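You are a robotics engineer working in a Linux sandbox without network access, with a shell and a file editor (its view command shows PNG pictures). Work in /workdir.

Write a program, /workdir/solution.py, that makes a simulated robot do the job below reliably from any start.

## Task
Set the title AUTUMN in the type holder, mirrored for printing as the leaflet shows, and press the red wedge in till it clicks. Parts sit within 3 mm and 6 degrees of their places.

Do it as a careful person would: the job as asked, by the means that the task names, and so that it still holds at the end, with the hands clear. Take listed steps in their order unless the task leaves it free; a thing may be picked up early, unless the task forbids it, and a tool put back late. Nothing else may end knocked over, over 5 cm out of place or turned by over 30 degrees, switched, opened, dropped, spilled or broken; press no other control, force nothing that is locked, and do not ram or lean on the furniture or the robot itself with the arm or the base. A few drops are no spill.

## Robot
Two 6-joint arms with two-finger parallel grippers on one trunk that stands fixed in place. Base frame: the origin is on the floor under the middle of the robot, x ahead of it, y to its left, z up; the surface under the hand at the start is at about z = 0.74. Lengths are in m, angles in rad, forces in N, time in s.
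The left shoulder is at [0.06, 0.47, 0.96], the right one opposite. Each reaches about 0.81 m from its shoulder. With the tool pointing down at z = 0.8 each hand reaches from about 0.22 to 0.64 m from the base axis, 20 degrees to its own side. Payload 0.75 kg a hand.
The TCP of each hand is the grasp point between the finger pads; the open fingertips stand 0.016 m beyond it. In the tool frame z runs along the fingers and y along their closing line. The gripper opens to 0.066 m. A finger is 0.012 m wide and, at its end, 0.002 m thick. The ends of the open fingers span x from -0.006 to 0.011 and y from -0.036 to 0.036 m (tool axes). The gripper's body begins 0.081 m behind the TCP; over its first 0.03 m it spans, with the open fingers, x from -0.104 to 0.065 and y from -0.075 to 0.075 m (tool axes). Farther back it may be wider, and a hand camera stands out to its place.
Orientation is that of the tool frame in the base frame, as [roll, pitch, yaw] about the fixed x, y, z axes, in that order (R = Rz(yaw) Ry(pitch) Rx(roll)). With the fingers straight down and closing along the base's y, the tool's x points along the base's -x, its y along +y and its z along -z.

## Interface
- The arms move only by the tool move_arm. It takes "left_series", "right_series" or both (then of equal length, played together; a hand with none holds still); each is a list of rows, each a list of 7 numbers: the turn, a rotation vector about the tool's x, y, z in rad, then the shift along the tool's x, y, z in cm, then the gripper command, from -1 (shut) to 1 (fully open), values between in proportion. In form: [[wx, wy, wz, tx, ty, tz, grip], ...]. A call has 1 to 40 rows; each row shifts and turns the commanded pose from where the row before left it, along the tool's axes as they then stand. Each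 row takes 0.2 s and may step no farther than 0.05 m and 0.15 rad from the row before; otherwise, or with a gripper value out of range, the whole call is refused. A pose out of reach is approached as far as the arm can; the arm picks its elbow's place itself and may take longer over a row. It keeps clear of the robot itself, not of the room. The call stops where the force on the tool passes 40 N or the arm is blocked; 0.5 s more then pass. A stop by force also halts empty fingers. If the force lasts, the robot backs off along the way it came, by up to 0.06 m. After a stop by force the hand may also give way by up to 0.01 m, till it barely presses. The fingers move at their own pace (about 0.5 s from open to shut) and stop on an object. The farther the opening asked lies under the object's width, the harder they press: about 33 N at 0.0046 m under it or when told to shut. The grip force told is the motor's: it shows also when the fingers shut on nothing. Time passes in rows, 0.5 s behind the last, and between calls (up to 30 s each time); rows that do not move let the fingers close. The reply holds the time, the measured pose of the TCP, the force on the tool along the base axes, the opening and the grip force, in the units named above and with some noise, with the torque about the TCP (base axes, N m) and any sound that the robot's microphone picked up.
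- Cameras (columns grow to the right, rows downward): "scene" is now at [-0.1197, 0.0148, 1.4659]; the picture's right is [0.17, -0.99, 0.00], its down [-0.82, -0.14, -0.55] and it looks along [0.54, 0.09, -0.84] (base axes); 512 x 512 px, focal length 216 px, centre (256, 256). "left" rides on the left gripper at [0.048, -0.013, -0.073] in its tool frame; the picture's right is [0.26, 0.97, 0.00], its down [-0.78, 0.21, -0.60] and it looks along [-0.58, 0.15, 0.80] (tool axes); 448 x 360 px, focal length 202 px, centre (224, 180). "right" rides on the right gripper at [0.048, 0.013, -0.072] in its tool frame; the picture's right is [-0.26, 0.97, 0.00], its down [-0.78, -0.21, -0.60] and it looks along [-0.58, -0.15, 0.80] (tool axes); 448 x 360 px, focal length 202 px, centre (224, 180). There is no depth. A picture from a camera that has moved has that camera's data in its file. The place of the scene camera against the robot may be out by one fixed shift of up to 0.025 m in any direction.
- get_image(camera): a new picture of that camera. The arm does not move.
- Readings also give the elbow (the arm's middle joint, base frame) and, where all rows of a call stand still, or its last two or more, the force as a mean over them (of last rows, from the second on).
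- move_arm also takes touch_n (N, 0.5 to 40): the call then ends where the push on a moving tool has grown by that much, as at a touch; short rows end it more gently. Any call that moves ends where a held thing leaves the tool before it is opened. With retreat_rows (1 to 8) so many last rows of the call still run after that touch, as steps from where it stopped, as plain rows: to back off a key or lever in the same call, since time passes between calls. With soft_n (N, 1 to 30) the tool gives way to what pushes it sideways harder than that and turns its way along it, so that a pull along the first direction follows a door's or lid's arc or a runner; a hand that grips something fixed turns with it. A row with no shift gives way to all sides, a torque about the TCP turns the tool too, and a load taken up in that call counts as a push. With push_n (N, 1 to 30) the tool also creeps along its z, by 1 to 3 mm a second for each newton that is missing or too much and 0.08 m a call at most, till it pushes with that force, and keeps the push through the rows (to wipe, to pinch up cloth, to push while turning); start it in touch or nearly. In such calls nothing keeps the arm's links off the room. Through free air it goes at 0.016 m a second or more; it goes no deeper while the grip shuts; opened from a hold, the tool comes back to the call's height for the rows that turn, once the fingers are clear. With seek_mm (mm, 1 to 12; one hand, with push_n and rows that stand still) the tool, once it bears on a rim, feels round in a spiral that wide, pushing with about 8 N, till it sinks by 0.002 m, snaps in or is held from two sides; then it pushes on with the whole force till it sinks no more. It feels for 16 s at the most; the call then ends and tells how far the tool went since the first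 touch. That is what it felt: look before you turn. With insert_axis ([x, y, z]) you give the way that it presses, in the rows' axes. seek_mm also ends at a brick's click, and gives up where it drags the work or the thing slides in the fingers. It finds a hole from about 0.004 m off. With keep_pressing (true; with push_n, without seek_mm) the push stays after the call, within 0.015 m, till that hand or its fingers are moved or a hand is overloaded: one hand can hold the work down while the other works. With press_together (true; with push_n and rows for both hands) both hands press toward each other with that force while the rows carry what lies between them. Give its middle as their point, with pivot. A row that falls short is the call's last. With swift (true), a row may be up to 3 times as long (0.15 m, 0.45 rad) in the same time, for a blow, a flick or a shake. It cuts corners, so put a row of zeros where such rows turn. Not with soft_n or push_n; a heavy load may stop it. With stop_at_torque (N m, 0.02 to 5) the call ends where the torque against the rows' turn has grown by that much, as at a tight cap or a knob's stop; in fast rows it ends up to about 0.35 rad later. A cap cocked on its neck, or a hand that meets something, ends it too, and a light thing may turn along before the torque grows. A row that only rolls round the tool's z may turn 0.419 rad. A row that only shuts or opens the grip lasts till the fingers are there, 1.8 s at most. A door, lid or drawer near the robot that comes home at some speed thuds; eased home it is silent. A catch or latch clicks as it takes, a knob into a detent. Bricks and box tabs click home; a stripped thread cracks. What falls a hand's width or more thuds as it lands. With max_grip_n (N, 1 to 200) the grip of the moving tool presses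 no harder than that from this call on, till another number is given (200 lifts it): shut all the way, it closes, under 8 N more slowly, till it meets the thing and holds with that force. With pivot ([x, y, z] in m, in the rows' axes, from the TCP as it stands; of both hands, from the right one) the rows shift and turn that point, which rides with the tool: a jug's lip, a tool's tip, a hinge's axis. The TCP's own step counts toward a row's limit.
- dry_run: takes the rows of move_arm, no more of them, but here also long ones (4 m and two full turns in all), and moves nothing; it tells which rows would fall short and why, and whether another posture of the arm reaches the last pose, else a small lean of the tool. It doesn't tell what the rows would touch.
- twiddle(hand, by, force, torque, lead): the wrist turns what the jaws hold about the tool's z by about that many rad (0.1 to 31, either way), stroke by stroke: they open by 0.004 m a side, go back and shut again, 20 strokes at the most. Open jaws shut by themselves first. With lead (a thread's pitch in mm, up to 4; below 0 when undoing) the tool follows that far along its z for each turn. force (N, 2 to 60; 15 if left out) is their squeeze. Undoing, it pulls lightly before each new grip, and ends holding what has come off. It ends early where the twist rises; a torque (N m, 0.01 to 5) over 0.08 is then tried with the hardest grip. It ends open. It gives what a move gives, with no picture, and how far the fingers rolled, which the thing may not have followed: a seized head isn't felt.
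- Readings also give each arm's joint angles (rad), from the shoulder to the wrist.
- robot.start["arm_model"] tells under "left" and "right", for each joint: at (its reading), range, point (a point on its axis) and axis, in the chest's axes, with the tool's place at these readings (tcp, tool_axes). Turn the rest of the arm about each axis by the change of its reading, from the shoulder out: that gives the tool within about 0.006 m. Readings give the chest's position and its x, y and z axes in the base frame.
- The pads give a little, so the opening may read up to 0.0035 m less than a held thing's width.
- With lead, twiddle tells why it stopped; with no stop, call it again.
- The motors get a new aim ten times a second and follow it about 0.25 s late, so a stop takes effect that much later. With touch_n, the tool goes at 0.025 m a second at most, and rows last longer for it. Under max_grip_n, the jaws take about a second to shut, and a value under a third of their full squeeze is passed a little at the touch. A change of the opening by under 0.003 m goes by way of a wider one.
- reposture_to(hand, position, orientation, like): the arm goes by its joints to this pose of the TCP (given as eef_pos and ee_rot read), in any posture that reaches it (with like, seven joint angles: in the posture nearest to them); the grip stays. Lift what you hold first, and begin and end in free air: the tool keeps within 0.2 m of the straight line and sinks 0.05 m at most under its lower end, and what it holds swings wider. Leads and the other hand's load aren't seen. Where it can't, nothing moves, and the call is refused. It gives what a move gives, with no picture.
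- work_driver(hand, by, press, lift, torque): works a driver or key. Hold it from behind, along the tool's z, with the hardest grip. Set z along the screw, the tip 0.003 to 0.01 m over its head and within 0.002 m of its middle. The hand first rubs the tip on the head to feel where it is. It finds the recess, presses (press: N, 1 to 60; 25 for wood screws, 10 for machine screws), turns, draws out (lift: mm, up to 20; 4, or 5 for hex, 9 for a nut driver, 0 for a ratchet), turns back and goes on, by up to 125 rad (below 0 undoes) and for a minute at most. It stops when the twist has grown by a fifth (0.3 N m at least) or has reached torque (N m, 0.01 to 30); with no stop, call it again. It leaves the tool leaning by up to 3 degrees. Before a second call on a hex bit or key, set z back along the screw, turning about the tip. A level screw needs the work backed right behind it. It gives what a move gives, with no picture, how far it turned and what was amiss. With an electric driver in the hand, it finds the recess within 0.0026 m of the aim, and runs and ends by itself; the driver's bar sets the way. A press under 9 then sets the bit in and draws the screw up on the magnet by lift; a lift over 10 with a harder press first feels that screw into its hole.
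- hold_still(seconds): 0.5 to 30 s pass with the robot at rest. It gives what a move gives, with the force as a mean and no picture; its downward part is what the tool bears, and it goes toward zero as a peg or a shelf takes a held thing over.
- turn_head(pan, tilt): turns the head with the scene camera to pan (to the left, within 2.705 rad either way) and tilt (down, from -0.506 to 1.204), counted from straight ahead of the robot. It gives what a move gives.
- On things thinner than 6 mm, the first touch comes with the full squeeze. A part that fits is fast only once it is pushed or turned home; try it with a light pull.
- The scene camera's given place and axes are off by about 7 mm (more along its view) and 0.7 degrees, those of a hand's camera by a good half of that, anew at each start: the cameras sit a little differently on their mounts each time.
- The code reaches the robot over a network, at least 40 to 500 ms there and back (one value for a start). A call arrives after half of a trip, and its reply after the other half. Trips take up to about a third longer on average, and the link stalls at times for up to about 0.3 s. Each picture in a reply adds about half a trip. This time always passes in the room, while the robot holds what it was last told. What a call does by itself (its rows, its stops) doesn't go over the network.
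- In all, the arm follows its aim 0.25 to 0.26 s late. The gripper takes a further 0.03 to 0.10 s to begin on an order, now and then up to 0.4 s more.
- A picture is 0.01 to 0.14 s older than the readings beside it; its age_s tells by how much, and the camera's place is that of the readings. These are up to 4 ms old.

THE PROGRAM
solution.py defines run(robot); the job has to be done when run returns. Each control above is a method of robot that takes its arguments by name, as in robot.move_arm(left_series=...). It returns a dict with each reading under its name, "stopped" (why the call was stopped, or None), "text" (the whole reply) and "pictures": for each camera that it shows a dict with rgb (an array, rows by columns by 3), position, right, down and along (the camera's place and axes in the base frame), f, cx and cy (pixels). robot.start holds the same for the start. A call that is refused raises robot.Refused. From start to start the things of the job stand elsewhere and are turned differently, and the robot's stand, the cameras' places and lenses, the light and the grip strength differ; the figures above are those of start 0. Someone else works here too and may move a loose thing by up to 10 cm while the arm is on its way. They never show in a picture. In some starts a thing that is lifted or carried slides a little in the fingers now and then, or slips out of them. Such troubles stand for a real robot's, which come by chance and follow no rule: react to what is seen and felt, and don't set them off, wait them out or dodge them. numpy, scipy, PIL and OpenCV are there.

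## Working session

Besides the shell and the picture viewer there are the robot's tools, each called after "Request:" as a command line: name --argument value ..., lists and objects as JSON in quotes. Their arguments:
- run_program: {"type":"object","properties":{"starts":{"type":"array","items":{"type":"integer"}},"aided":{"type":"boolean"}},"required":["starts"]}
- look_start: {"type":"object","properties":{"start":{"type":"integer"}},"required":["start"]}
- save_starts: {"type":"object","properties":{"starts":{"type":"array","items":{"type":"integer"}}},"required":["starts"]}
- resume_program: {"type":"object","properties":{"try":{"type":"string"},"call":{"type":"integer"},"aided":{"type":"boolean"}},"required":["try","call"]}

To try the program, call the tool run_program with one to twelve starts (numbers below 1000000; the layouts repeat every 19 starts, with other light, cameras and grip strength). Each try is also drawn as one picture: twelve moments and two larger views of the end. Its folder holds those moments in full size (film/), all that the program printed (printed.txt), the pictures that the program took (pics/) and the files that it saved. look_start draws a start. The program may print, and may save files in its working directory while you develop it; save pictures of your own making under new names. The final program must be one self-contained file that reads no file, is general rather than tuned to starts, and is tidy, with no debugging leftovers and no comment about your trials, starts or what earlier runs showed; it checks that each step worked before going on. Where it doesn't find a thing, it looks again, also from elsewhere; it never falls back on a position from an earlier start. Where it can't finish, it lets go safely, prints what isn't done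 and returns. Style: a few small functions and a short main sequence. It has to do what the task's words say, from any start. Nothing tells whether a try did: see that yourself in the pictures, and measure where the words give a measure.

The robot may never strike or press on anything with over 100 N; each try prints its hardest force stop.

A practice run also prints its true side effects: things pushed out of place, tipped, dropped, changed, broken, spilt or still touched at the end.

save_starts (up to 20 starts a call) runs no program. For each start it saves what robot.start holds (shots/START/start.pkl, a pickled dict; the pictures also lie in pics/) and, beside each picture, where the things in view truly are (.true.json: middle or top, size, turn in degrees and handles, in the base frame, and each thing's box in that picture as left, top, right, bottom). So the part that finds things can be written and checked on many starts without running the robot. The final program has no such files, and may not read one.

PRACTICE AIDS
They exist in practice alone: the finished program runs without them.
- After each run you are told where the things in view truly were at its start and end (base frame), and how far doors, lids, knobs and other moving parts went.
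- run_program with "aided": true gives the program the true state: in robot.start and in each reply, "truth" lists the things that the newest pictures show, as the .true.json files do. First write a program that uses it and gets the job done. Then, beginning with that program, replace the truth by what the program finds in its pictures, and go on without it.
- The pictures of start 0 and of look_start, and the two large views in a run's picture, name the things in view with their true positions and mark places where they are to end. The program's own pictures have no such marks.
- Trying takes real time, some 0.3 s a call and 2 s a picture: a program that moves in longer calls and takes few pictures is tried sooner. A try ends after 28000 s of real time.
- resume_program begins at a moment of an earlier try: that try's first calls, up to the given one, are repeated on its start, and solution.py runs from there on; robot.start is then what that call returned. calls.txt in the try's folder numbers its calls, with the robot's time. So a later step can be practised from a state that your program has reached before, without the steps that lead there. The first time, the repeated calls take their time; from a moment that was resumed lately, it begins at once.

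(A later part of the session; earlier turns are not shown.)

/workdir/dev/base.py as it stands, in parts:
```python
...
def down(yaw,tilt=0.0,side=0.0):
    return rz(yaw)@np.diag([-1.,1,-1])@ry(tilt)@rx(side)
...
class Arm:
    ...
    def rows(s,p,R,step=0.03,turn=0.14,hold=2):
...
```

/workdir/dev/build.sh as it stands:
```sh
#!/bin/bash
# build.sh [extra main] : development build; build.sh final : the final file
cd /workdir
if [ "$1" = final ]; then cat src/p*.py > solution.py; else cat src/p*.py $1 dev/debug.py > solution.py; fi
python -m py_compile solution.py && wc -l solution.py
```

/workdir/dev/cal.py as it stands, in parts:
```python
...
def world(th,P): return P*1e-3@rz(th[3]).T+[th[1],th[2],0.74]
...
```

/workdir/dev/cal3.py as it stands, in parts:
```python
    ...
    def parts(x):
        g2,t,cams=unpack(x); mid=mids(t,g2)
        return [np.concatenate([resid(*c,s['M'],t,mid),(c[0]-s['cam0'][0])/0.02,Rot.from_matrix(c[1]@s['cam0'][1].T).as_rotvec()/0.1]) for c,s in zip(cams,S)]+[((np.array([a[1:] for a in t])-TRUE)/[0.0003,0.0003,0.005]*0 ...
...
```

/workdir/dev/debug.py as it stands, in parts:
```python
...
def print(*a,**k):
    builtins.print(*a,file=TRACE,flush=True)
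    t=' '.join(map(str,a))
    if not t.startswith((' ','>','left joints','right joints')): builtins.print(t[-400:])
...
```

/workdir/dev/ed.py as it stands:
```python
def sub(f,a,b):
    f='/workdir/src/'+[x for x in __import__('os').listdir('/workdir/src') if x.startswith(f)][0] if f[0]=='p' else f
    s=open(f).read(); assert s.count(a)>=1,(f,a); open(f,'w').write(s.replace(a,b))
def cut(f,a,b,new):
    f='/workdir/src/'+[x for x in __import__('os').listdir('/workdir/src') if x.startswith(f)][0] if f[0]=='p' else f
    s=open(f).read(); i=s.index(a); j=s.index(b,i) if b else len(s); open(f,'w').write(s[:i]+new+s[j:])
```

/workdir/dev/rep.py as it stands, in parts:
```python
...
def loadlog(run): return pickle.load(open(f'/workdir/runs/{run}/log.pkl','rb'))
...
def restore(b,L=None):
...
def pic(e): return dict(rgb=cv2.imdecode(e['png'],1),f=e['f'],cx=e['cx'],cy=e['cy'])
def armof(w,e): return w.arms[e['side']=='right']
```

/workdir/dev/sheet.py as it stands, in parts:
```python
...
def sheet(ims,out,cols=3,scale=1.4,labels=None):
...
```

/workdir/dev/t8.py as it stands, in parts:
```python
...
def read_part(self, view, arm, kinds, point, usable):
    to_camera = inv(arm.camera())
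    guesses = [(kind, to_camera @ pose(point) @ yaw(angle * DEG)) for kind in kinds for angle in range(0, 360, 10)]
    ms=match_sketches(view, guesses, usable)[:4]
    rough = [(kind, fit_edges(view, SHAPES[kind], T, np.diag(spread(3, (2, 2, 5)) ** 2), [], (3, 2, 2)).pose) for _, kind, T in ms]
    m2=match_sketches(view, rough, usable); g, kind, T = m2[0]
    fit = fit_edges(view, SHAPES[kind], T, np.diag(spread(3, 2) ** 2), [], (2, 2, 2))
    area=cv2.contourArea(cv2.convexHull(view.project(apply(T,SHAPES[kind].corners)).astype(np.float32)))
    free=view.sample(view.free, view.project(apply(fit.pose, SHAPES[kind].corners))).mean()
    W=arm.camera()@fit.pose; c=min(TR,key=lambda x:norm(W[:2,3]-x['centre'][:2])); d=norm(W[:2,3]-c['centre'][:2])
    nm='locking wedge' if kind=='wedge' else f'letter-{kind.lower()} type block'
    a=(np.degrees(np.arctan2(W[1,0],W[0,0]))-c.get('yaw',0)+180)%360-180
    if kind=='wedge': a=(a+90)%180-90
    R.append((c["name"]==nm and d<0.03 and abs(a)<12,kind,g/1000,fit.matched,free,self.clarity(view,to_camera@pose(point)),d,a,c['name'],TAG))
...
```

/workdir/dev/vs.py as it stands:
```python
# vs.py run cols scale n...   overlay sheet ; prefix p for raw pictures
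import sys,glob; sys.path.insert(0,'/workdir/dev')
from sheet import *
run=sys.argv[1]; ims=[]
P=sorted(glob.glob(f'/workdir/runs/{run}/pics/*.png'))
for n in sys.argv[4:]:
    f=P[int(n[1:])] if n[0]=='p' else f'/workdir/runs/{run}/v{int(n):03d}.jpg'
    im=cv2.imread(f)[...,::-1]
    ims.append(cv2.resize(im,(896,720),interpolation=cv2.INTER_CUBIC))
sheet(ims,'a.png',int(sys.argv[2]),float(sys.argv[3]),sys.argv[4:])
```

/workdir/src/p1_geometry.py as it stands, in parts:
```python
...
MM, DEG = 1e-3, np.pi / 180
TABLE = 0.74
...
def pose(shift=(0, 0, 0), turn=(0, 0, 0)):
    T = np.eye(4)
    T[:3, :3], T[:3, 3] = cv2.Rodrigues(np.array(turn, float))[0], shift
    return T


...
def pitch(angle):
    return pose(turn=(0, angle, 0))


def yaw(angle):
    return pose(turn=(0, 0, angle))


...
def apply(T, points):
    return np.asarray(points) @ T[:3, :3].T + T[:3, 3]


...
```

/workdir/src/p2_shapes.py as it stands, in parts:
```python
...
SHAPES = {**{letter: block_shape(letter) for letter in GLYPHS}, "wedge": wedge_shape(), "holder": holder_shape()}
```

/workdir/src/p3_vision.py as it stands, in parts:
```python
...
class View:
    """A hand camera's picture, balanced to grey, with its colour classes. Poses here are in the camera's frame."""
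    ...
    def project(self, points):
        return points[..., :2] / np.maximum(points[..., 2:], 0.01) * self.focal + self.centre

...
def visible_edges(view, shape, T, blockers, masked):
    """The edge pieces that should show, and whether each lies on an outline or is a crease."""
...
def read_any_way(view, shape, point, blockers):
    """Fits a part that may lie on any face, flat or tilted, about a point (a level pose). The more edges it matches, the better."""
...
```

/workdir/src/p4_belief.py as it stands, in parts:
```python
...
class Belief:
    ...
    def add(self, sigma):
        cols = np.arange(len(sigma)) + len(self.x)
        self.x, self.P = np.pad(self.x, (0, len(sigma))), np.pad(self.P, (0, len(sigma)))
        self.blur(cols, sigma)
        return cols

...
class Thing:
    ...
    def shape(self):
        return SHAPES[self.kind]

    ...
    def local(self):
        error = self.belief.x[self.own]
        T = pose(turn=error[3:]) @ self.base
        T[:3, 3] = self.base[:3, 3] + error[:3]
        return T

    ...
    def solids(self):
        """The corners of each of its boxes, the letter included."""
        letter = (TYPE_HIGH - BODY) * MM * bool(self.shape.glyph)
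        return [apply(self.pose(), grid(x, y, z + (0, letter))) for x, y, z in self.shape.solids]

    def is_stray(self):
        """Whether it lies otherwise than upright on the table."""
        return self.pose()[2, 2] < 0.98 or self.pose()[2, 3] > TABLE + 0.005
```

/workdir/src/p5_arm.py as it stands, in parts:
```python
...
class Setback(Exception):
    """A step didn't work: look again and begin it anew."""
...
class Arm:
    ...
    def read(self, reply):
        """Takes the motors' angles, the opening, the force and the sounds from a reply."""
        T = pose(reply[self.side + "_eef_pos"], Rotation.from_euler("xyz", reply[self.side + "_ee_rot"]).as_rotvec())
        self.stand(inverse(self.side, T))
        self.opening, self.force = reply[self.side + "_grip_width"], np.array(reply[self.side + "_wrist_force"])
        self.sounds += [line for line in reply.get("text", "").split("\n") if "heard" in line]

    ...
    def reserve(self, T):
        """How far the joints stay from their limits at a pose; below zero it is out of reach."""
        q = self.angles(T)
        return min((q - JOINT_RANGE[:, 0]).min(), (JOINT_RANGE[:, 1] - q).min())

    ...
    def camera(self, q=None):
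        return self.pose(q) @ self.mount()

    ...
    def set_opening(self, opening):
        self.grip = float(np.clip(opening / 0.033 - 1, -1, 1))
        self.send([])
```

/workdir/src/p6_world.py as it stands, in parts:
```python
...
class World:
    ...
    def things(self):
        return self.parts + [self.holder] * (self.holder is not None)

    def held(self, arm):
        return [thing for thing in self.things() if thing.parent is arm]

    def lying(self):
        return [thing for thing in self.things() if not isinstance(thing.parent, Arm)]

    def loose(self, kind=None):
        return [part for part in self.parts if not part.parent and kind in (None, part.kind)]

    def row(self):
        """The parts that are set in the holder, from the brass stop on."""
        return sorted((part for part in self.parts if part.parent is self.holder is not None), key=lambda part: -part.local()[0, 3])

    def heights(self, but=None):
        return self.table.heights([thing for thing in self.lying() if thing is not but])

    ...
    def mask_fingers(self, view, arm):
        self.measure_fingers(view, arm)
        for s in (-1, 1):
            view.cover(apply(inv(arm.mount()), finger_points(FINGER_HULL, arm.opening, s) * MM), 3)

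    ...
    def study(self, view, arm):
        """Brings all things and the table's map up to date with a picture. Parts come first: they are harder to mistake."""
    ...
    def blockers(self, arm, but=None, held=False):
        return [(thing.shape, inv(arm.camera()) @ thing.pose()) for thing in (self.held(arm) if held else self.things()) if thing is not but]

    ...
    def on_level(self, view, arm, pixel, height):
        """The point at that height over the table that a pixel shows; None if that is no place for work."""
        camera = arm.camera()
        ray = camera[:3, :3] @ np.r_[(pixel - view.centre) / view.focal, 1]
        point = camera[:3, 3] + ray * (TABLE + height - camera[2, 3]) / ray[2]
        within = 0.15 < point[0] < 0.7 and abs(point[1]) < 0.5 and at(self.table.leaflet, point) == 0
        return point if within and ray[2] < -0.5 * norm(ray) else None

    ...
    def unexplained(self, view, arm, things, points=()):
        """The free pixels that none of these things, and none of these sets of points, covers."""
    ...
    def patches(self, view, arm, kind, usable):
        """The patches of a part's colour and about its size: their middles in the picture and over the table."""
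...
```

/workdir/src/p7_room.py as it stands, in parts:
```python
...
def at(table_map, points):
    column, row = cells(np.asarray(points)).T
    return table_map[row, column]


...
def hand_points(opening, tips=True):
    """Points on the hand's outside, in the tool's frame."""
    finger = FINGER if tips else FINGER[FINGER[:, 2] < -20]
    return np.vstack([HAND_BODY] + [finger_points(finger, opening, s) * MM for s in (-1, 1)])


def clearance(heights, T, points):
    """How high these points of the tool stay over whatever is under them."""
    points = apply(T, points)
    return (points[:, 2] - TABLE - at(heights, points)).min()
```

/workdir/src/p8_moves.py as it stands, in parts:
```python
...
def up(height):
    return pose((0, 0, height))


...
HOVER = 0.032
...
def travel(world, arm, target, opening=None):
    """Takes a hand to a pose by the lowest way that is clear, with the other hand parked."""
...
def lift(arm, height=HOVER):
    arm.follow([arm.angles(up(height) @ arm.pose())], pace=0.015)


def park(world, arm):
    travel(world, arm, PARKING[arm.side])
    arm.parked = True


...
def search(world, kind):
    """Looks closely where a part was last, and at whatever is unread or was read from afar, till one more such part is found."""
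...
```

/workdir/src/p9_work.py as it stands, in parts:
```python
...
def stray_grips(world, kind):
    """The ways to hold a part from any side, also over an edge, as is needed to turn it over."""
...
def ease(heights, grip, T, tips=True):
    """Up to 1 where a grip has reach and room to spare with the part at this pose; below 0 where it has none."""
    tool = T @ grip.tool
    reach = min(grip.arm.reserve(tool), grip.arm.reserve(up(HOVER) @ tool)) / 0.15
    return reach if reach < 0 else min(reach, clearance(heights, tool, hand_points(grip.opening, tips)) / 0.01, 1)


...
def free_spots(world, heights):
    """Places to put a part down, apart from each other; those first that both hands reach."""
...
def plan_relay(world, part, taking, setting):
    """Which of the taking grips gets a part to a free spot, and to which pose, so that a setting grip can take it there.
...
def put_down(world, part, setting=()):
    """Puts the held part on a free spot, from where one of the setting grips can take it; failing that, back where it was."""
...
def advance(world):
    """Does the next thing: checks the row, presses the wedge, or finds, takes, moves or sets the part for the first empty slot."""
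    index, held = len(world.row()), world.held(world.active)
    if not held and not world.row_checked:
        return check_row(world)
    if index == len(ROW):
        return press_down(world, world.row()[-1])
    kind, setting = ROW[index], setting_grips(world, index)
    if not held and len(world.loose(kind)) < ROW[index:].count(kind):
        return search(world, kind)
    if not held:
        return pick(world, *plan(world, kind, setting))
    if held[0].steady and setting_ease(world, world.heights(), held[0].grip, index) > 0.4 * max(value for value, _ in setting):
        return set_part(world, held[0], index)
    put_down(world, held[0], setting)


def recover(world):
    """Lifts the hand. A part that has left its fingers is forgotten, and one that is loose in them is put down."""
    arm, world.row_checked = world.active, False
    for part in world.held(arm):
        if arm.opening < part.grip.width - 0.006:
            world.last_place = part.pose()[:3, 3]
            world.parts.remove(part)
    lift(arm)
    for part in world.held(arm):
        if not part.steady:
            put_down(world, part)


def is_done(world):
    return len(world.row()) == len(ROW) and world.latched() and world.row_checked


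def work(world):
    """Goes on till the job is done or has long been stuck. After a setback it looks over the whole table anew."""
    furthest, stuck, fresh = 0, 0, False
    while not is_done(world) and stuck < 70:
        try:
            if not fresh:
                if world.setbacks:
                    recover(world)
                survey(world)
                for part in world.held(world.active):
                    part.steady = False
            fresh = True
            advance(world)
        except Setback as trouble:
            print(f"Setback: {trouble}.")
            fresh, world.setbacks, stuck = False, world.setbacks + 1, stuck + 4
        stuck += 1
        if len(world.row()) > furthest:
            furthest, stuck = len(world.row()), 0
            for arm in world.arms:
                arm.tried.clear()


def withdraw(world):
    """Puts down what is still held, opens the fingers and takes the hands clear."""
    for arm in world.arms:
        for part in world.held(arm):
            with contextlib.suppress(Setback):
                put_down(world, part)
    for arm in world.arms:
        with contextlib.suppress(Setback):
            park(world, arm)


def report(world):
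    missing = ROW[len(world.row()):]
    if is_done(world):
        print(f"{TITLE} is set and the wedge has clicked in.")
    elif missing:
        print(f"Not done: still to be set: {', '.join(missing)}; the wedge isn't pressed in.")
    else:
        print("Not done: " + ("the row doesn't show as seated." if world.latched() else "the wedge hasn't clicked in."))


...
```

```bash
cd /workdir && cat > /tmp/e3.py <<'E'
exec(open('dev/ed.py').read())
sub('p6','''    def held(self, arm):
        return [thing for thing in self.things() if thing.parent is arm]
''','''    def held(self, arm=None):
        return [part for part in self.parts if part.parent in ([arm] if arm else self.arms)]
''')
sub('p6','if not isinstance(thing.parent, Arm)]','if thing.parent not in self.arms]')
sub('p9','world.held(world.active)','world.held()')
cut('p9','def recover(','def is_done','''def recover(world):
    """Lifts the hand. A part that has left the fingers is forgotten, and one that is loose in them is put down."""
    world.row_checked = False
    for part in world.held():
        if part.parent.opening < part.grip.width - 0.006:
            world.last_place = part.pose()[:3, 3]
            world.parts.remove(part)
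    lift(world.active)
    for part in world.held():
        if not part.steady:
            put_down(world, part)


''')
cut('p9','def withdraw(','def report','''def withdraw(world):
    """Puts down what is still held and takes the hands clear."""
    for _ in range(4):
        with contextlib.suppress(Setback):
            for part in world.held():
                put_down(world, part)
            if not world.held():
                park(world, world.active)
                return


''')
E
python /tmp/e3.py
cat > dev/m_drop.py <<'E'


# ======================================================== development: lets parts fall on purpose to try the recovery
_carry=carry; DROPS=dict(done=set(),rng=None)
def carry(world,part,T):
    arm=part.parent; index=len(world.row())
    if DROPS['rng'] is None: DROPS['rng']=np.random.default_rng(int(abs(world.robot.start['left_eef_pos'][0])*1e5))
    rng=DROPS['rng']
    if index in DROPS['done'] or index not in (0,2,3,5,6): return _carry(world,part,T)
    DROPS['done'].add(index)
    over_holder=norm(T[:2,3]-world.holder.pose()[:2,3])<0.085 and rng.random()<0.5
    if not over_holder:
        value,_,spot=plan_relay(world,part,[(1,part.grip)],[])
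        T=up(0.045)@spot
        best=None
        for ang in rng.permutation([-55,-45,45,55]):
            T2=T@pose((0,0,0.012))@pitch(ang*DEG)@pose((0,0,-0.012)); tool=T2@inv(part.local())
            if arm.reserve(tool)>0.05 and clearance(world.heights(),tool,hand_points(0.05))>0.01: best=T2; break
        T=best if best is not None else T
    else:
        T=T@pose(np.r_[rng.normal(0,0.005,2),0])@yaw(rng.normal(0,10)*DEG)
    travel(world,arm,T@inv(part.local()))
    print('DROP',part.kind,'holder' if over_holder else 'table')
    arm.set_opening(0.05); lift(arm,0.01); arm.set_opening(0)
    raise Setback('let fall')
E
dev/build.sh dev/m_drop.py; cat > dev/tr2.py <<'E'
# tr2.py run : compact sequence of steps
import sys,re
for run in sys.argv[1:]:
    s=''
    for l in open(f'/workdir/runs/{run}/trace.txt'):
        w=l.split()
        if l.startswith('> '): s+=' '+w[1]+(':'+w[4] if len(w)>4 and w[4][0].isalpha() else '')
        elif l.startswith('  look '): last=w[1]; s+='' 
        elif l.startswith(('Setback','DROP','CRASH')): s+=f' <<{l.strip()[:60]} @{last}>>'
        elif 'heard' in l: s+=' {'+re.search(r'heard: (\w+)',l)[1]+'}'
    s=re.sub(r'set_part:(\w+) carry:\w+ set_part:\w+',r'SET:\1',s); s=re.sub(r'put_down:(\w+) carry:\w+',r'PUT:\1',s); s=re.sub(r' plan:\w+','',s); s=s.replace('check_row look_at','chk').replace(' look_at','.').replace('Setback: ','').replace('recover survey','RS')
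    print('==',run,s[:2500])
E
```

```text
1630 solution.py
```

Request:
run_program --starts '[380001,3,767678]' --aided true

```text
start 380001: the program ran to its end; ended at 1192 s after 420 calls; force stops 0; side effects: none; picture: runs/020_start380001/film.png
truly, at the start (base frame, m): type holder middle [0.408, -0.037, 0.753], turned 89.0 degrees; letter-a type block middle [0.303, 0.131, 0.752], turned 41.0 degrees; letter-u type block middle [0.435, -0.222, 0.752], turned -142.0 degrees; letter-t type block middle [0.381, -0.194, 0.752], turned -102.0 degrees; letter-u type block middle [0.384, -0.268, 0.752], turned 23.0 degrees; letter-m type block middle [0.285, -0.203, 0.752], turned -161.0 degrees; letter-n type block middle [0.427, 0.131, 0.752], turned -122.0 degrees; locking wedge middle [0.333, 0.061, 0.75], turned -98.0 degrees; letter-v type block middle [0.331, -0.005, 0.752], turned -95.0 degrees; letter-w type block middle [0.276, -0.067, 0.752], turned -86.0 degrees; stove pillar middle [0.296, -0.381, 0.773], turned -90.0 degrees; type leaflet middle [0.597, -0.126, 0.873], turned -89.0 degrees; stove pillar middle [0.296, -0.427, 0.773], turned -90.0 degrees; tealight middle [0.436, -0.425, 0.747], turned -90.0 degrees; stove pillar middle [0.296, -0.473, 0.773], turned -90.0 degrees; pillar rack middle [0.296, -0.45, 0.746], turned -90.0 degrees
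truly, at the end (base frame, m): type holder middle [0.408, -0.037, 0.753], turned 89.0 degrees; letter-a type block middle [0.409, 0.034, 0.766], turned 89.0 degrees; letter-u type block middle [0.408, 0.009, 0.766], turned 89.0 degrees; letter-t type block middle [0.333, -0.213, 0.75], turned -90.0 degrees; letter-u type block middle [0.384, -0.268, 0.752], turned 23.0 degrees; letter-m type block middle [0.285, -0.203, 0.752], turned -161.0 degrees; letter-n type block middle [0.427, 0.131, 0.752], turned -122.0 degrees; locking wedge middle [0.333, 0.061, 0.75], turned -98.0 degrees; stove pillar middle [0.296, -0.381, 0.773], turned -90.0 degrees; stove pillar middle [0.296, -0.427, 0.773], turned -90.0 degrees; stove pillar middle [0.296, -0.473, 0.773], turned -90.0 degrees; pillar rack middle [0.296, -0.45, 0.746], turned -90.0 degrees; seal handle middle [0.296, -0.519, 0.777], turned -90.0 degrees; tealight middle [0.436, -0.425, 0.747], turned -90.0 degrees; door lever middle [0.556, 0.411, 1.021], turned to -0.0 degrees (shut 0.0, open 40.0); square seal head middle [0.311, -0.6, 0.75], turned -78.0 degrees
truly, parts that move: door turns from 0 (shut) to 100 (open) degrees: 0 at the start, 0 to 0 on the way, 0 at the end; door lever turns from 0 (shut) to 40 (open) degrees: -0 at the start, -0 to -0 on the way, -0 at the end
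DROP A holder
Setback: let fall.
DROP T table
Setback: let fall.
Setback: no hand can take the T.
Setback: no hand can take the T.
Setback: no hand can take the T.
Setback: no hand can take the T.
Setback: no hand can take the T.
Setback: no hand can take the T.
Setback: no hand can take the T.
Setback: no hand can take the T.
Setback: no hand can take the T.
Not done: still to be set: T, U, M, N, wedge; the wedge isn't pressed in.
latched False row AU done: calls 420 looks 154 real 1123s

start 3: the program ran to its end; ended at 2117 s after 759 calls; force stops 0; side effects: none; picture: runs/020_start3/film.png
truly, at the start (base frame, m): type holder middle [0.481, -0.049, 0.753], turned -86.0 degrees; letter-a type block middle [0.381, -0.097, 0.752], turned -151.0 degrees; letter-u type block middle [0.5, -0.186, 0.752], turned 62.0 degrees; letter-t type block middle [0.387, -0.197, 0.752], turned 38.0 degrees; letter-u type block middle [0.372, 0.047, 0.752], turned 77.0 degrees; letter-m type block middle [0.302, -0.183, 0.752], turned 33.0 degrees; letter-n type block middle [0.341, 0.11, 0.752], turned -32.0 degrees; locking wedge middle [0.41, 0.169, 0.75], turned 99.0 degrees; letter-v type block middle [0.381, -0.005, 0.752], turned -95.0 degrees; letter-w type block middle [0.326, -0.067, 0.752], turned -86.0 degrees; stove pillar middle [0.346, -0.381, 0.773], turned -90.0 degrees; stove pillar middle [0.346, -0.427, 0.773], turned -90.0 degrees; type leaflet middle [0.644, -0.055, 0.873], turned -88.0 degrees; tealight middle [0.486, -0.425, 0.747], turned -90.0 degrees; stove pillar middle [0.346, -0.473, 0.773], turned -90.0 degrees; pillar rack middle [0.346, -0.45, 0.746], turned -90.0 degrees
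truly, at the end (base frame, m): type holder middle [0.482, -0.049, 0.753], turned -86.0 degrees; letter-a type block middle [0.487, -0.119, 0.766], turned -86.0 degrees; letter-u type block middle [0.484, -0.095, 0.766], turned -86.0 degrees; letter-t type block middle [0.483, -0.073, 0.766], turned -86.0 degrees; letter-u type block middle [0.332, 0.019, 0.752], turned -90.0 degrees; letter-m type block middle [0.302, -0.183, 0.752], turned 33.0 degrees; letter-n type block middle [0.341, 0.11, 0.752], turned -32.0 degrees; locking wedge middle [0.41, 0.169, 0.75], turned 99.0 degrees; stove pillar middle [0.346, -0.381, 0.773], turned -90.0 degrees; stove pillar middle [0.346, -0.427, 0.773], turned -90.0 degrees; stove pillar middle [0.346, -0.473, 0.773], turned -90.0 degrees; pillar rack middle [0.346, -0.45, 0.746], turned -90.0 degrees; seal handle middle [0.346, -0.519, 0.777], turned -90.0 degrees; tealight middle [0.486, -0.425, 0.747], turned -90.0 degrees; square seal head middle [0.361, -0.6, 0.75], turned -78.0 degrees; door lever middle [0.606, 0.411, 1.021], turned to -0.0 degrees (shut 0.0, open 40.0)
truly, parts that move: door lever turns from 0 (shut) to 40 (open) degrees: -0 at the start, -0 to -0 on the way, -0 at the end
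DROP A holder
Setback: let fall.
DROP T holder
Setback: let fall.
Setback: no hand can take the T.
Setback: no hand can take the T.
Setback: no hand can take the T.
Setback: no hand can take the T.
Setback: no hand can take the T.
DROP U table
Setback: let fall.
Setback: no hand can take the U.
Setback: no hand can take the U.
Setback: no hand can take the U.
Setback: no hand can take the U.
Setback: no hand can take the U.
Setback: no hand can take the U.
Setback: no hand can take the U.
Setback: no hand can take the U.
Setback: no hand can take the U.
Not done: still to be set: U, M, N, wedge; the wedge isn't pressed in.
latched False row AUT done: calls 759 looks 241 real 2048s

start 767678: the program ran to its end; ended at 1057 s after 285 calls; force stops 0; side effects: none; picture: runs/020_start767678/film.png
truly, at the start (base frame, m): type holder middle [0.534, -0.026, 0.753], turned -95.0 degrees; letter-a type block middle [0.504, 0.121, 0.752], turned -136.0 degrees; letter-u type block middle [0.342, -0.11, 0.752], turned -156.0 degrees; letter-t type block middle [0.502, -0.275, 0.752], turned -94.0 degrees; letter-u type block middle [0.416, 0.146, 0.752], turned -80.0 degrees; letter-m type block middle [0.416, -0.191, 0.752], turned 70.0 degrees; letter-n type block middle [0.41, -0.115, 0.752], turned -139.0 degrees; locking wedge middle [0.48, 0.177, 0.75], turned 81.0 degrees; letter-w type block middle [0.376, -0.017, 0.752], turned -86.0 degrees; letter-v type block middle [0.431, 0.045, 0.752], turned -95.0 degrees; stove pillar middle [0.396, -0.331, 0.773], turned -90.0 degrees; stove pillar middle [0.396, -0.377, 0.773], turned -90.0 degrees; stove pillar middle [0.396, -0.423, 0.773], turned -90.0 degrees
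truly, at the end (base frame, m): type holder middle [0.534, -0.026, 0.753], turned -95.0 degrees; letter-a type block middle [0.463, 0.092, 0.752], turned 29.0 degrees; letter-u type block middle [0.342, -0.11, 0.752], turned -156.0 degrees; letter-t type block middle [0.502, -0.275, 0.752], turned -94.0 degrees; letter-u type block middle [0.416, 0.146, 0.752], turned -80.0 degrees; letter-m type block middle [0.416, -0.191, 0.752], turned 70.0 degrees; letter-n type block middle [0.41, -0.115, 0.752], turned -139.0 degrees; locking wedge middle [0.48, 0.177, 0.75], turned 81.0 degrees; stove pillar middle [0.396, -0.377, 0.773], turned -90.0 degrees; stove pillar middle [0.396, -0.331, 0.773], turned -90.0 degrees; stove pillar middle [0.396, -0.423, 0.773], turned -90.0 degrees; seal handle middle [0.396, -0.469, 0.777], turned -90.0 degrees; pillar rack middle [0.396, -0.4, 0.746], turned -90.0 degrees; square seal head middle [0.411, -0.55, 0.75], turned -78.0 degrees; tealight middle [0.536, -0.375, 0.747], turned -90.0 degrees; sealing set board middle [0.516, -0.525, 0.747], turned -90.0 degrees
DROP A table
Setback: let fall.
Setback: no hand can take the A.
Setback: no hand can take the A.
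Setback: no hand can take the A.
Setback: no hand can take the A.
Setback: no hand can take the A.
Setback: no hand can take the A.
Setback: no hand can take the A.
Setback: no hand can take the A.
Setback: no hand can take the A.
Not done: still to be set: A, U, T, U, M, N, wedge; the wedge isn't pressed in.
latched False row  done: calls 285 looks 108 real 909s
```

```bash
cd /workdir && ls runs | tail -4 && python dev/tr2.py 020_start380001 020_start3 020_start767678 | cut -c1-1100; grep -h "strays look" runs/020_start767678/trace.txt | head -12; grep -h "strays look" runs/020_start380001/trace.txt | head -14
```

```text
019_start9
020_start3
020_start380001
020_start767678
== 020_start380001  survey pick:A set_part:A carry:A <<DROP A holder @7>> <<let fall. @7>> RS check_row search:A. find_stray:A.... pick:A PUT:A pick:A SET:A chk pick:U SET:U chk pick:T set_part:T carry:T <<DROP T table @37>> <<let fall. @37>> RS chk search:T. find_stray:T.... <<no hand can take the T. @49>> RS chk search:T. find_stray:T. find_stray:T. find_stray:T.... <<no hand can take the T. @63>> RS chk search:T. find_stray:T. find_stray:T. find_stray:T.... <<no hand can take the T. @77>> RS chk search:T. find_stray:T.... <<no hand can take the T. @89>> RS chk search:T. find_stray:T.... <<no hand can take the T. @101>> RS chk search:T. find_stray:T.... <<no hand can take the T. @113>> RS chk search:T. find_stray:T. find_stray:T. find_stray:T.... <<no hand can take the T. @127>> RS chk search:T. find_stray:T.... <<no hand can take the T. @139>> RS chk search:T. find_stray:T. find_stray:T. find_stray:T.... <<no hand can take the T. @153>> withdraw
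== 020_start3  survey pick:A set_part:A carry:A <<DROP A holder @7>> <<let fall. @7>> RS check_row search:A. find_stray:A.... pick:A PUT:A pick:A SET:A chk pick:U SET:U chk pick:T set_part:T carry:T <<DROP T holder @37>> <<let fall. @37>> RS chk search:T. find_stray:T.... <<no hand can take the T. @47>> RS chk press_down:U poke chk search:T. find_stray:T.... <<no hand can take the T. @60>> RS chk search:T. find_stray:T.... <<no hand can take the T. @70>> RS chk search:T. find_stray:T.... <<no hand can take the T. @81>> RS chk press_down:U poke chk search:T. find_stray:T.... <<no hand can take the T. @94>> RS chk poke chk poke chk poke chk search:T. find_stray:T.... pick:T PUT:T pick:T SET:T chk pick:U PUT:U <<DROP U table @122>> <<let fall. @122>> RS chk search:U. find_stray:U.... <<no hand can take the U. @134>> RS chk search:U. find_stray:U.... <<no hand can take the U. @146>> RS chk search:U. find_stray:U.... <<no hand can take the U. @158>> RS chk search:U. find_stray:U. find_stray:U. find_stray:U.... <<no hand can take the U. @172>> RS chk search:U. find_stray:U.... <<no hand ca
== 020_start767678  survey pick:A PUT:A <<DROP A table @7>> <<let fall. @7>> RS check_row search:A. find_stray:A. find_stray:A. find_stray:A.... <<no hand can take the A. @19>> RS check_row search:A. find_stray:A.... <<no hand can take the A. @29>> RS check_row search:A. find_stray:A.... <<no hand can take the A. @39>> RS check_row search:A. find_stray:A.... <<no hand can take the A. @49>> RS check_row search:A. find_stray:A.... <<no hand can take the A. @59>> RS check_row search:A. find_stray:A. find_stray:A. find_stray:A.... <<no hand can take the A. @71>> RS check_row search:A. find_stray:A.... <<no hand can take the A. @81>> RS check_row search:A. find_stray:A.... <<no hand can take the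 A. @91>> RS check_row search:A. find_stray:A.... <<no hand can take the A. @101>> RS check_row withdraw
  strays look 14 A 1.5s
  strays look 15 A 0.0s
  strays look 16 A 1.3s (15.1 at [0.47  0.097 0.754] up [1.   0.07 0.07])
  strays look 17 A 1.5s (16.5 at [0.471 0.096 0.753] up [-1.   -0.02  0.03])
  strays look 18 A 1.8s (12.6 at [0.473 0.098 0.754] up [-0.99  0.01  0.16])
  strays look 19 A 1.6s (12.6 at [0.471 0.096 0.752] up [-1.  0. -0.])
  strays look 26 A 1.4s (9.1 at [0.451 0.086 0.755] up [-1.    0.   -0.05])
  strays look 27 A 1.4s (14.2 at [0.471 0.095 0.753] up [-1.   -0.01  0.01])
  strays look 28 A 1.4s (6.6 at [0.479 0.091 0.767] up [-0.56  0.78 -0.29])
  strays look 29 A 1.4s (10.3 at [0.471 0.096 0.752] up [-1.  0. -0.])
  strays look 36 A 1.5s (7.8 at [0.472 0.094 0.753] up [-0.99  0.09  0.07])
  strays look 37 A 2.1s (10.8 at [0.454 0.084 0.754] up [-1.    0.03  0.01])
  strays look 14 A 1.4s (10.1 at [0.409 0.027 0.779] up [ 0.   -0.47 -0.88])
  strays look 15 A 1.4s (18.1 at [0.419 0.025 0.761] up [-0.01 -0.5   0.87])
  strays look 16 A 1.5s
  strays look 17 A 1.5s (6.6 at [0.42  0.02  0.773] up [ 0.14 -0.93 -0.35])
  strays look 18 A 1.4s (11.9 at [0.419 0.025 0.761] up [-0.01 -0.48  0.88])
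  strays look 45 T 1.6s (12.2 at [ 0.33  -0.228  0.75 ] up [1.   0.01 0.03])
  strays look 46 T 1.5s
  strays look 47 T 1.5s
  strays look 48 T 2.1s
  strays look 49 T 1.9s
  strays look 57 T 0.0s
  strays look 58 T 0.0s
  strays look 59 T 1.4s (12.1 at [ 0.335 -0.207  0.76 ] up [0.24 0.92 0.31])
  strays look 60 T 1.5s
```

```bash
cd /workdir && python dev/vs.py 020_start767678 3 0.52 14 15 16 17 18 19; cat > dev/t33.py <<'E'
exec(open('/workdir/dev/rep.py').read())
from collections import Counter
for run in ('020_start767678','020_start380001','020_start3'):
    L=loadlog(run); w=restore(L['end'],L)
    for part in [p for p in w.loose() if p.is_stray()]:
        print(run,part.kind,part.pose()[:3,3],part.pose()[2,:3])
        h=w.heights(but=part); rows=[]
        for g in stray_grips(w,part.kind):
            T=part.pose()@g.tool
            if T[2,2]<-0.5:
                pts=apply(T,hand_points(g.opening)); c=pts[:,2]-TABLE-at(h,pts)
                rows.append((g.arm.side[0],round(float(T[2,2]),2),round(float(g.tool[2,2]),2),'reach %.2f'%min(g.arm.reserve(T),g.arm.reserve(up(HOVER)@T)),'clear %.1f'%(c.min()*1e3),(hand_points(g.opening)[c.argmin()]*1e3).round()))
        for r in rows:
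            if r[2]<-0.6: print('   ',*r)
        print('   feasible',sum(ease(h,g,part.pose())>0 for g in stray_grips(w,part.kind)), 'spots',len(free_spots(w,h)))
E
python dev/t33.py
```

```text
020_start380001 T [ 0.334 -0.208  0.751] [ 1.    -0.014 -0.024]
    l -0.69 -0.71 reach -0.25 clear -68.7 [ 8. 24. 16.]
    l -0.69 -0.71 reach -0.26 clear -68.7 [ -4. -24.  16.]
    r -0.69 -0.71 reach 0.23 clear -68.7 [ 8. 24. 16.]
    r -0.69 -0.71 reach 0.46 clear -68.7 [ -4. -24.  16.]
   feasible 0 spots 20
020_start3 U [0.316 0.012 0.761] [ 0.266 -0.957 -0.113]
    l -0.6 -0.71 reach 0.17 clear -53.2 [ -4. -17.  16.]
    l -0.6 -0.71 reach -0.15 clear -53.2 [ 8. 18. 16.]
    r -0.6 -0.71 reach -0.28 clear -53.2 [ -4. -17.  16.]
    r -0.6 -0.71 reach -0.27 clear -53.2 [ 8. 18. 16.]
   feasible 0 spots 20
```

View /workdir/pics/a.png

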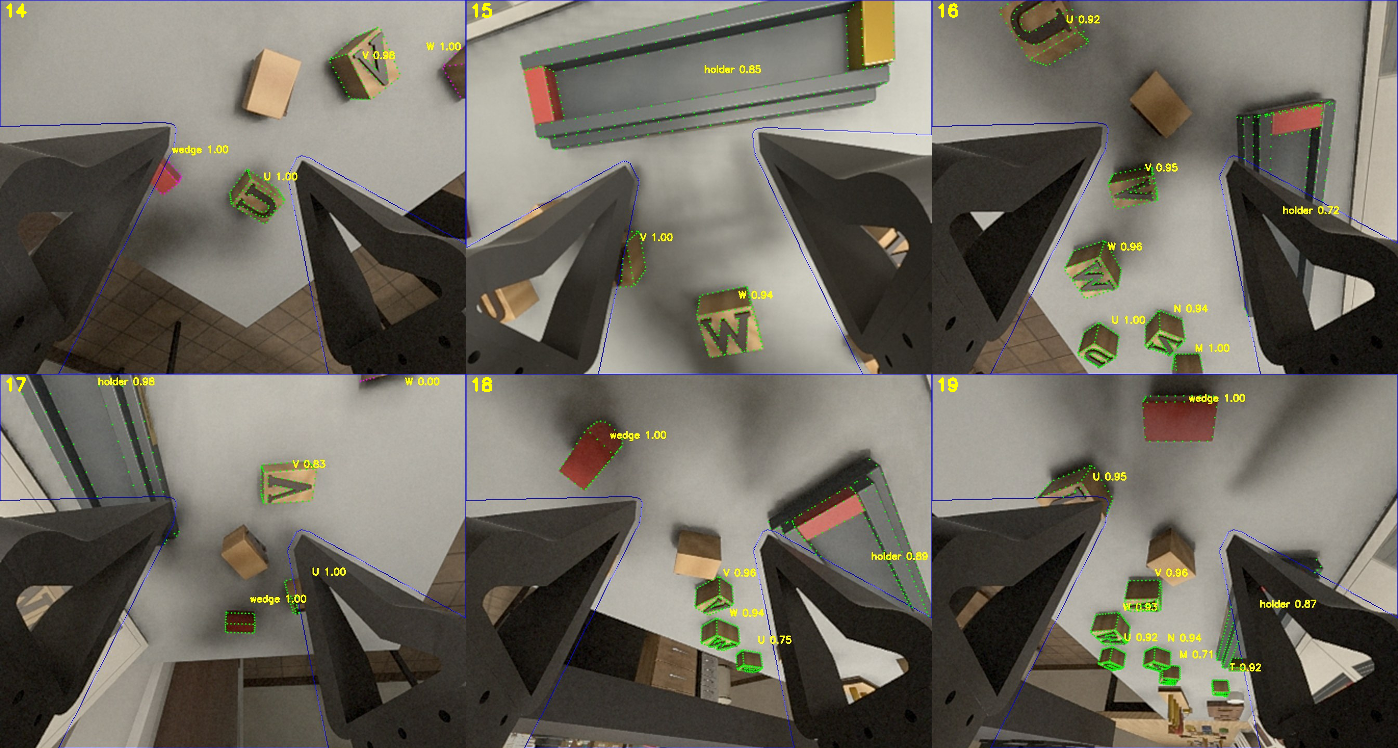

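```bash
cd /workdir && cat > dev/t34.py <<'E'
# stray reading on logged looks: t34.py run n...
exec(open('/workdir/dev/rep.py').read())
import re
run=sys.argv[1]; L=loadlog(run); kinds={int(m[1]):m[2] for m in re.finditer(r'strays look (\d+) (\w+)',open(f'runs/{run}/trace.txt').read())}
ims=[];labs=[]
for n in map(int,sys.argv[2:]):
    e=L['log'][n]; w=restore(e['before'],L); arm=armof(w,e); v=View(pic(e)); w.mask_fingers(v,arm); w.study(v,arm); kind=kinds[n]; shape=SHAPES[kind]
    nm='wedge' if kind=='wedge' else f'letter-{kind.lower()}'
    tr=[t for t in e['truth'] if nm in t['name']]
    heights=w.heights()
    for middle,point in w.patches(v,arm,kind,w.unexplained(v,arm,w.parts,w.holder.solids()[-2:])):
        h=at(heights,point); point=w.on_level(v,arm,middle,0.013+min(h,0.023))
        if min(norm(point[:2]-t['centre'][:2]) for t in tr)>0.04: continue
        fit=read_any_way(v,shape,inv(arm.camera())@pose(point),w.blockers(arm)); T=arm.camera()@fit.pose; c=apply(T,shape.corners)
        print(n,kind,'h %.3f'%h,'m %.2f/%d'%(fit.matched,fit.count),'low %.1f'%((c[:,2].min()-TABLE)*1e3),'up',T[2,:3].round(2),'z',T[:3,2].round(2),[{k:t[k] for k in t if k in('tilt','yaw')} for t in tr])
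        s=5; o=cv2.resize(np.ascontiguousarray((255*(pic(e)['rgb']/255.)**0.7).astype(np.uint8)),None,fx=s,fy=s,interpolation=cv2.INTER_CUBIC)
        ed,_=visible_edges(v,shape,fit.pose,w.blockers(arm),True)
        for p in v.project(apply(fit.pose,ed[:,:2].mean(1))): cv2.circle(o,tuple(int(x) for x in ((p+.5)*s-.5)*16),24,(0,255,0),-1,cv2.LINE_AA,4)
        o=np.pad(o,((160,160),(160,160),(0,0))); u,vv=(middle*s).astype(int); ims.append(o[vv:vv+320,u:u+320].copy()); labs.append(str(n))
sheet(ims,'a.png',5,0.85,labs)
E
python dev/t34.py 020_start380001 45 46 47 48 49 59 60 61 62 63 14 15 16 17 18
```

```text
45 T h 0.075 m 0.88/67 low -0.4 up [1.   0.01 0.03] z [-0.    1.    0.03] [{'yaw': -90.0, 'tilt': 90}]
46 T h 0.075 m 0.68/28 low 17.5 up [-0.17  0.06 -0.98] z [ 0.05 -0.17 -0.98] [{'yaw': -90.0, 'tilt': 90}]
47 T h 0.075 m 0.54/40 low 0.4 up [ 0.21  0.35 -0.91] z [ 0.38  0.14 -0.91] [{'yaw': -90.0, 'tilt': 90}]
48 T h 0.075 m 0.66/45 low 7.2 up [-0.25 -0.95  0.17] z [0.13 0.98 0.17] [{'yaw': -90.0, 'tilt': 90}]
49 T h 0.075 m 0.70/28 low 21.3 up [ 0.49 -0.87  0.06] z [1.   0.04 0.06] [{'yaw': -90.0, 'tilt': 90}]
59 T h 0.075 m 0.87/69 low 3.7 up [0.24 0.92 0.31] z [-0.01 -0.95  0.31] [{'yaw': -90.0, 'tilt': 90}]
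60 T h 0.075 m 0.77/42 low -2.4 up [ 0.87  0.05 -0.48] z [ 0.26  0.84 -0.48] [{'yaw': -90.0, 'tilt': 90}]
61 T h 0.075 m 1.00/42 low -0.8 up [1.   0.   0.02] z [-0.01  1.    0.02] [{'yaw': -90.0, 'tilt': 90}]
62 T h 0.075 m 0.71/62 low 0.1 up [-0.99 -0.11 -0.05] z [ 0.   -1.   -0.05] [{'yaw': -90.0, 'tilt': 90}]
63 T h 0.075 m 0.87/72 low -1.0 up [ 1.   -0.01  0.05] z [0.   1.   0.05] [{'yaw': -90.0, 'tilt': 90}]
14 A h 0.014 m 0.95/40 low 13.3 up [ 0.   -0.47 -0.88] z [ 0.47 -0.08 -0.88] [{'yaw': 81.0, 'tilt': 28}]
15 A h 0.024 m 0.94/77 low 13.8 up [-0.01 -0.5   0.87] z [-0.49  0.09  0.87] [{'yaw': 81.0, 'tilt': 28}]
16 A h 0.014 m 0.77/77 low 14.4 up [-0.01 -0.47  0.88] z [-0.46  0.09  0.88] [{'yaw': 81.0, 'tilt': 28}]
17 A h 0.014 m 0.83/49 low 10.1 up [ 0.14 -0.93 -0.35] z [-0.27  0.9  -0.35] [{'yaw': 81.0, 'tilt': 28}]
18 A h 0.014 m 0.87/71 low 13.3 up [-0.01 -0.48  0.88] z [-0.47  0.09  0.88] [{'yaw': 81.0, 'tilt': 28}]
```

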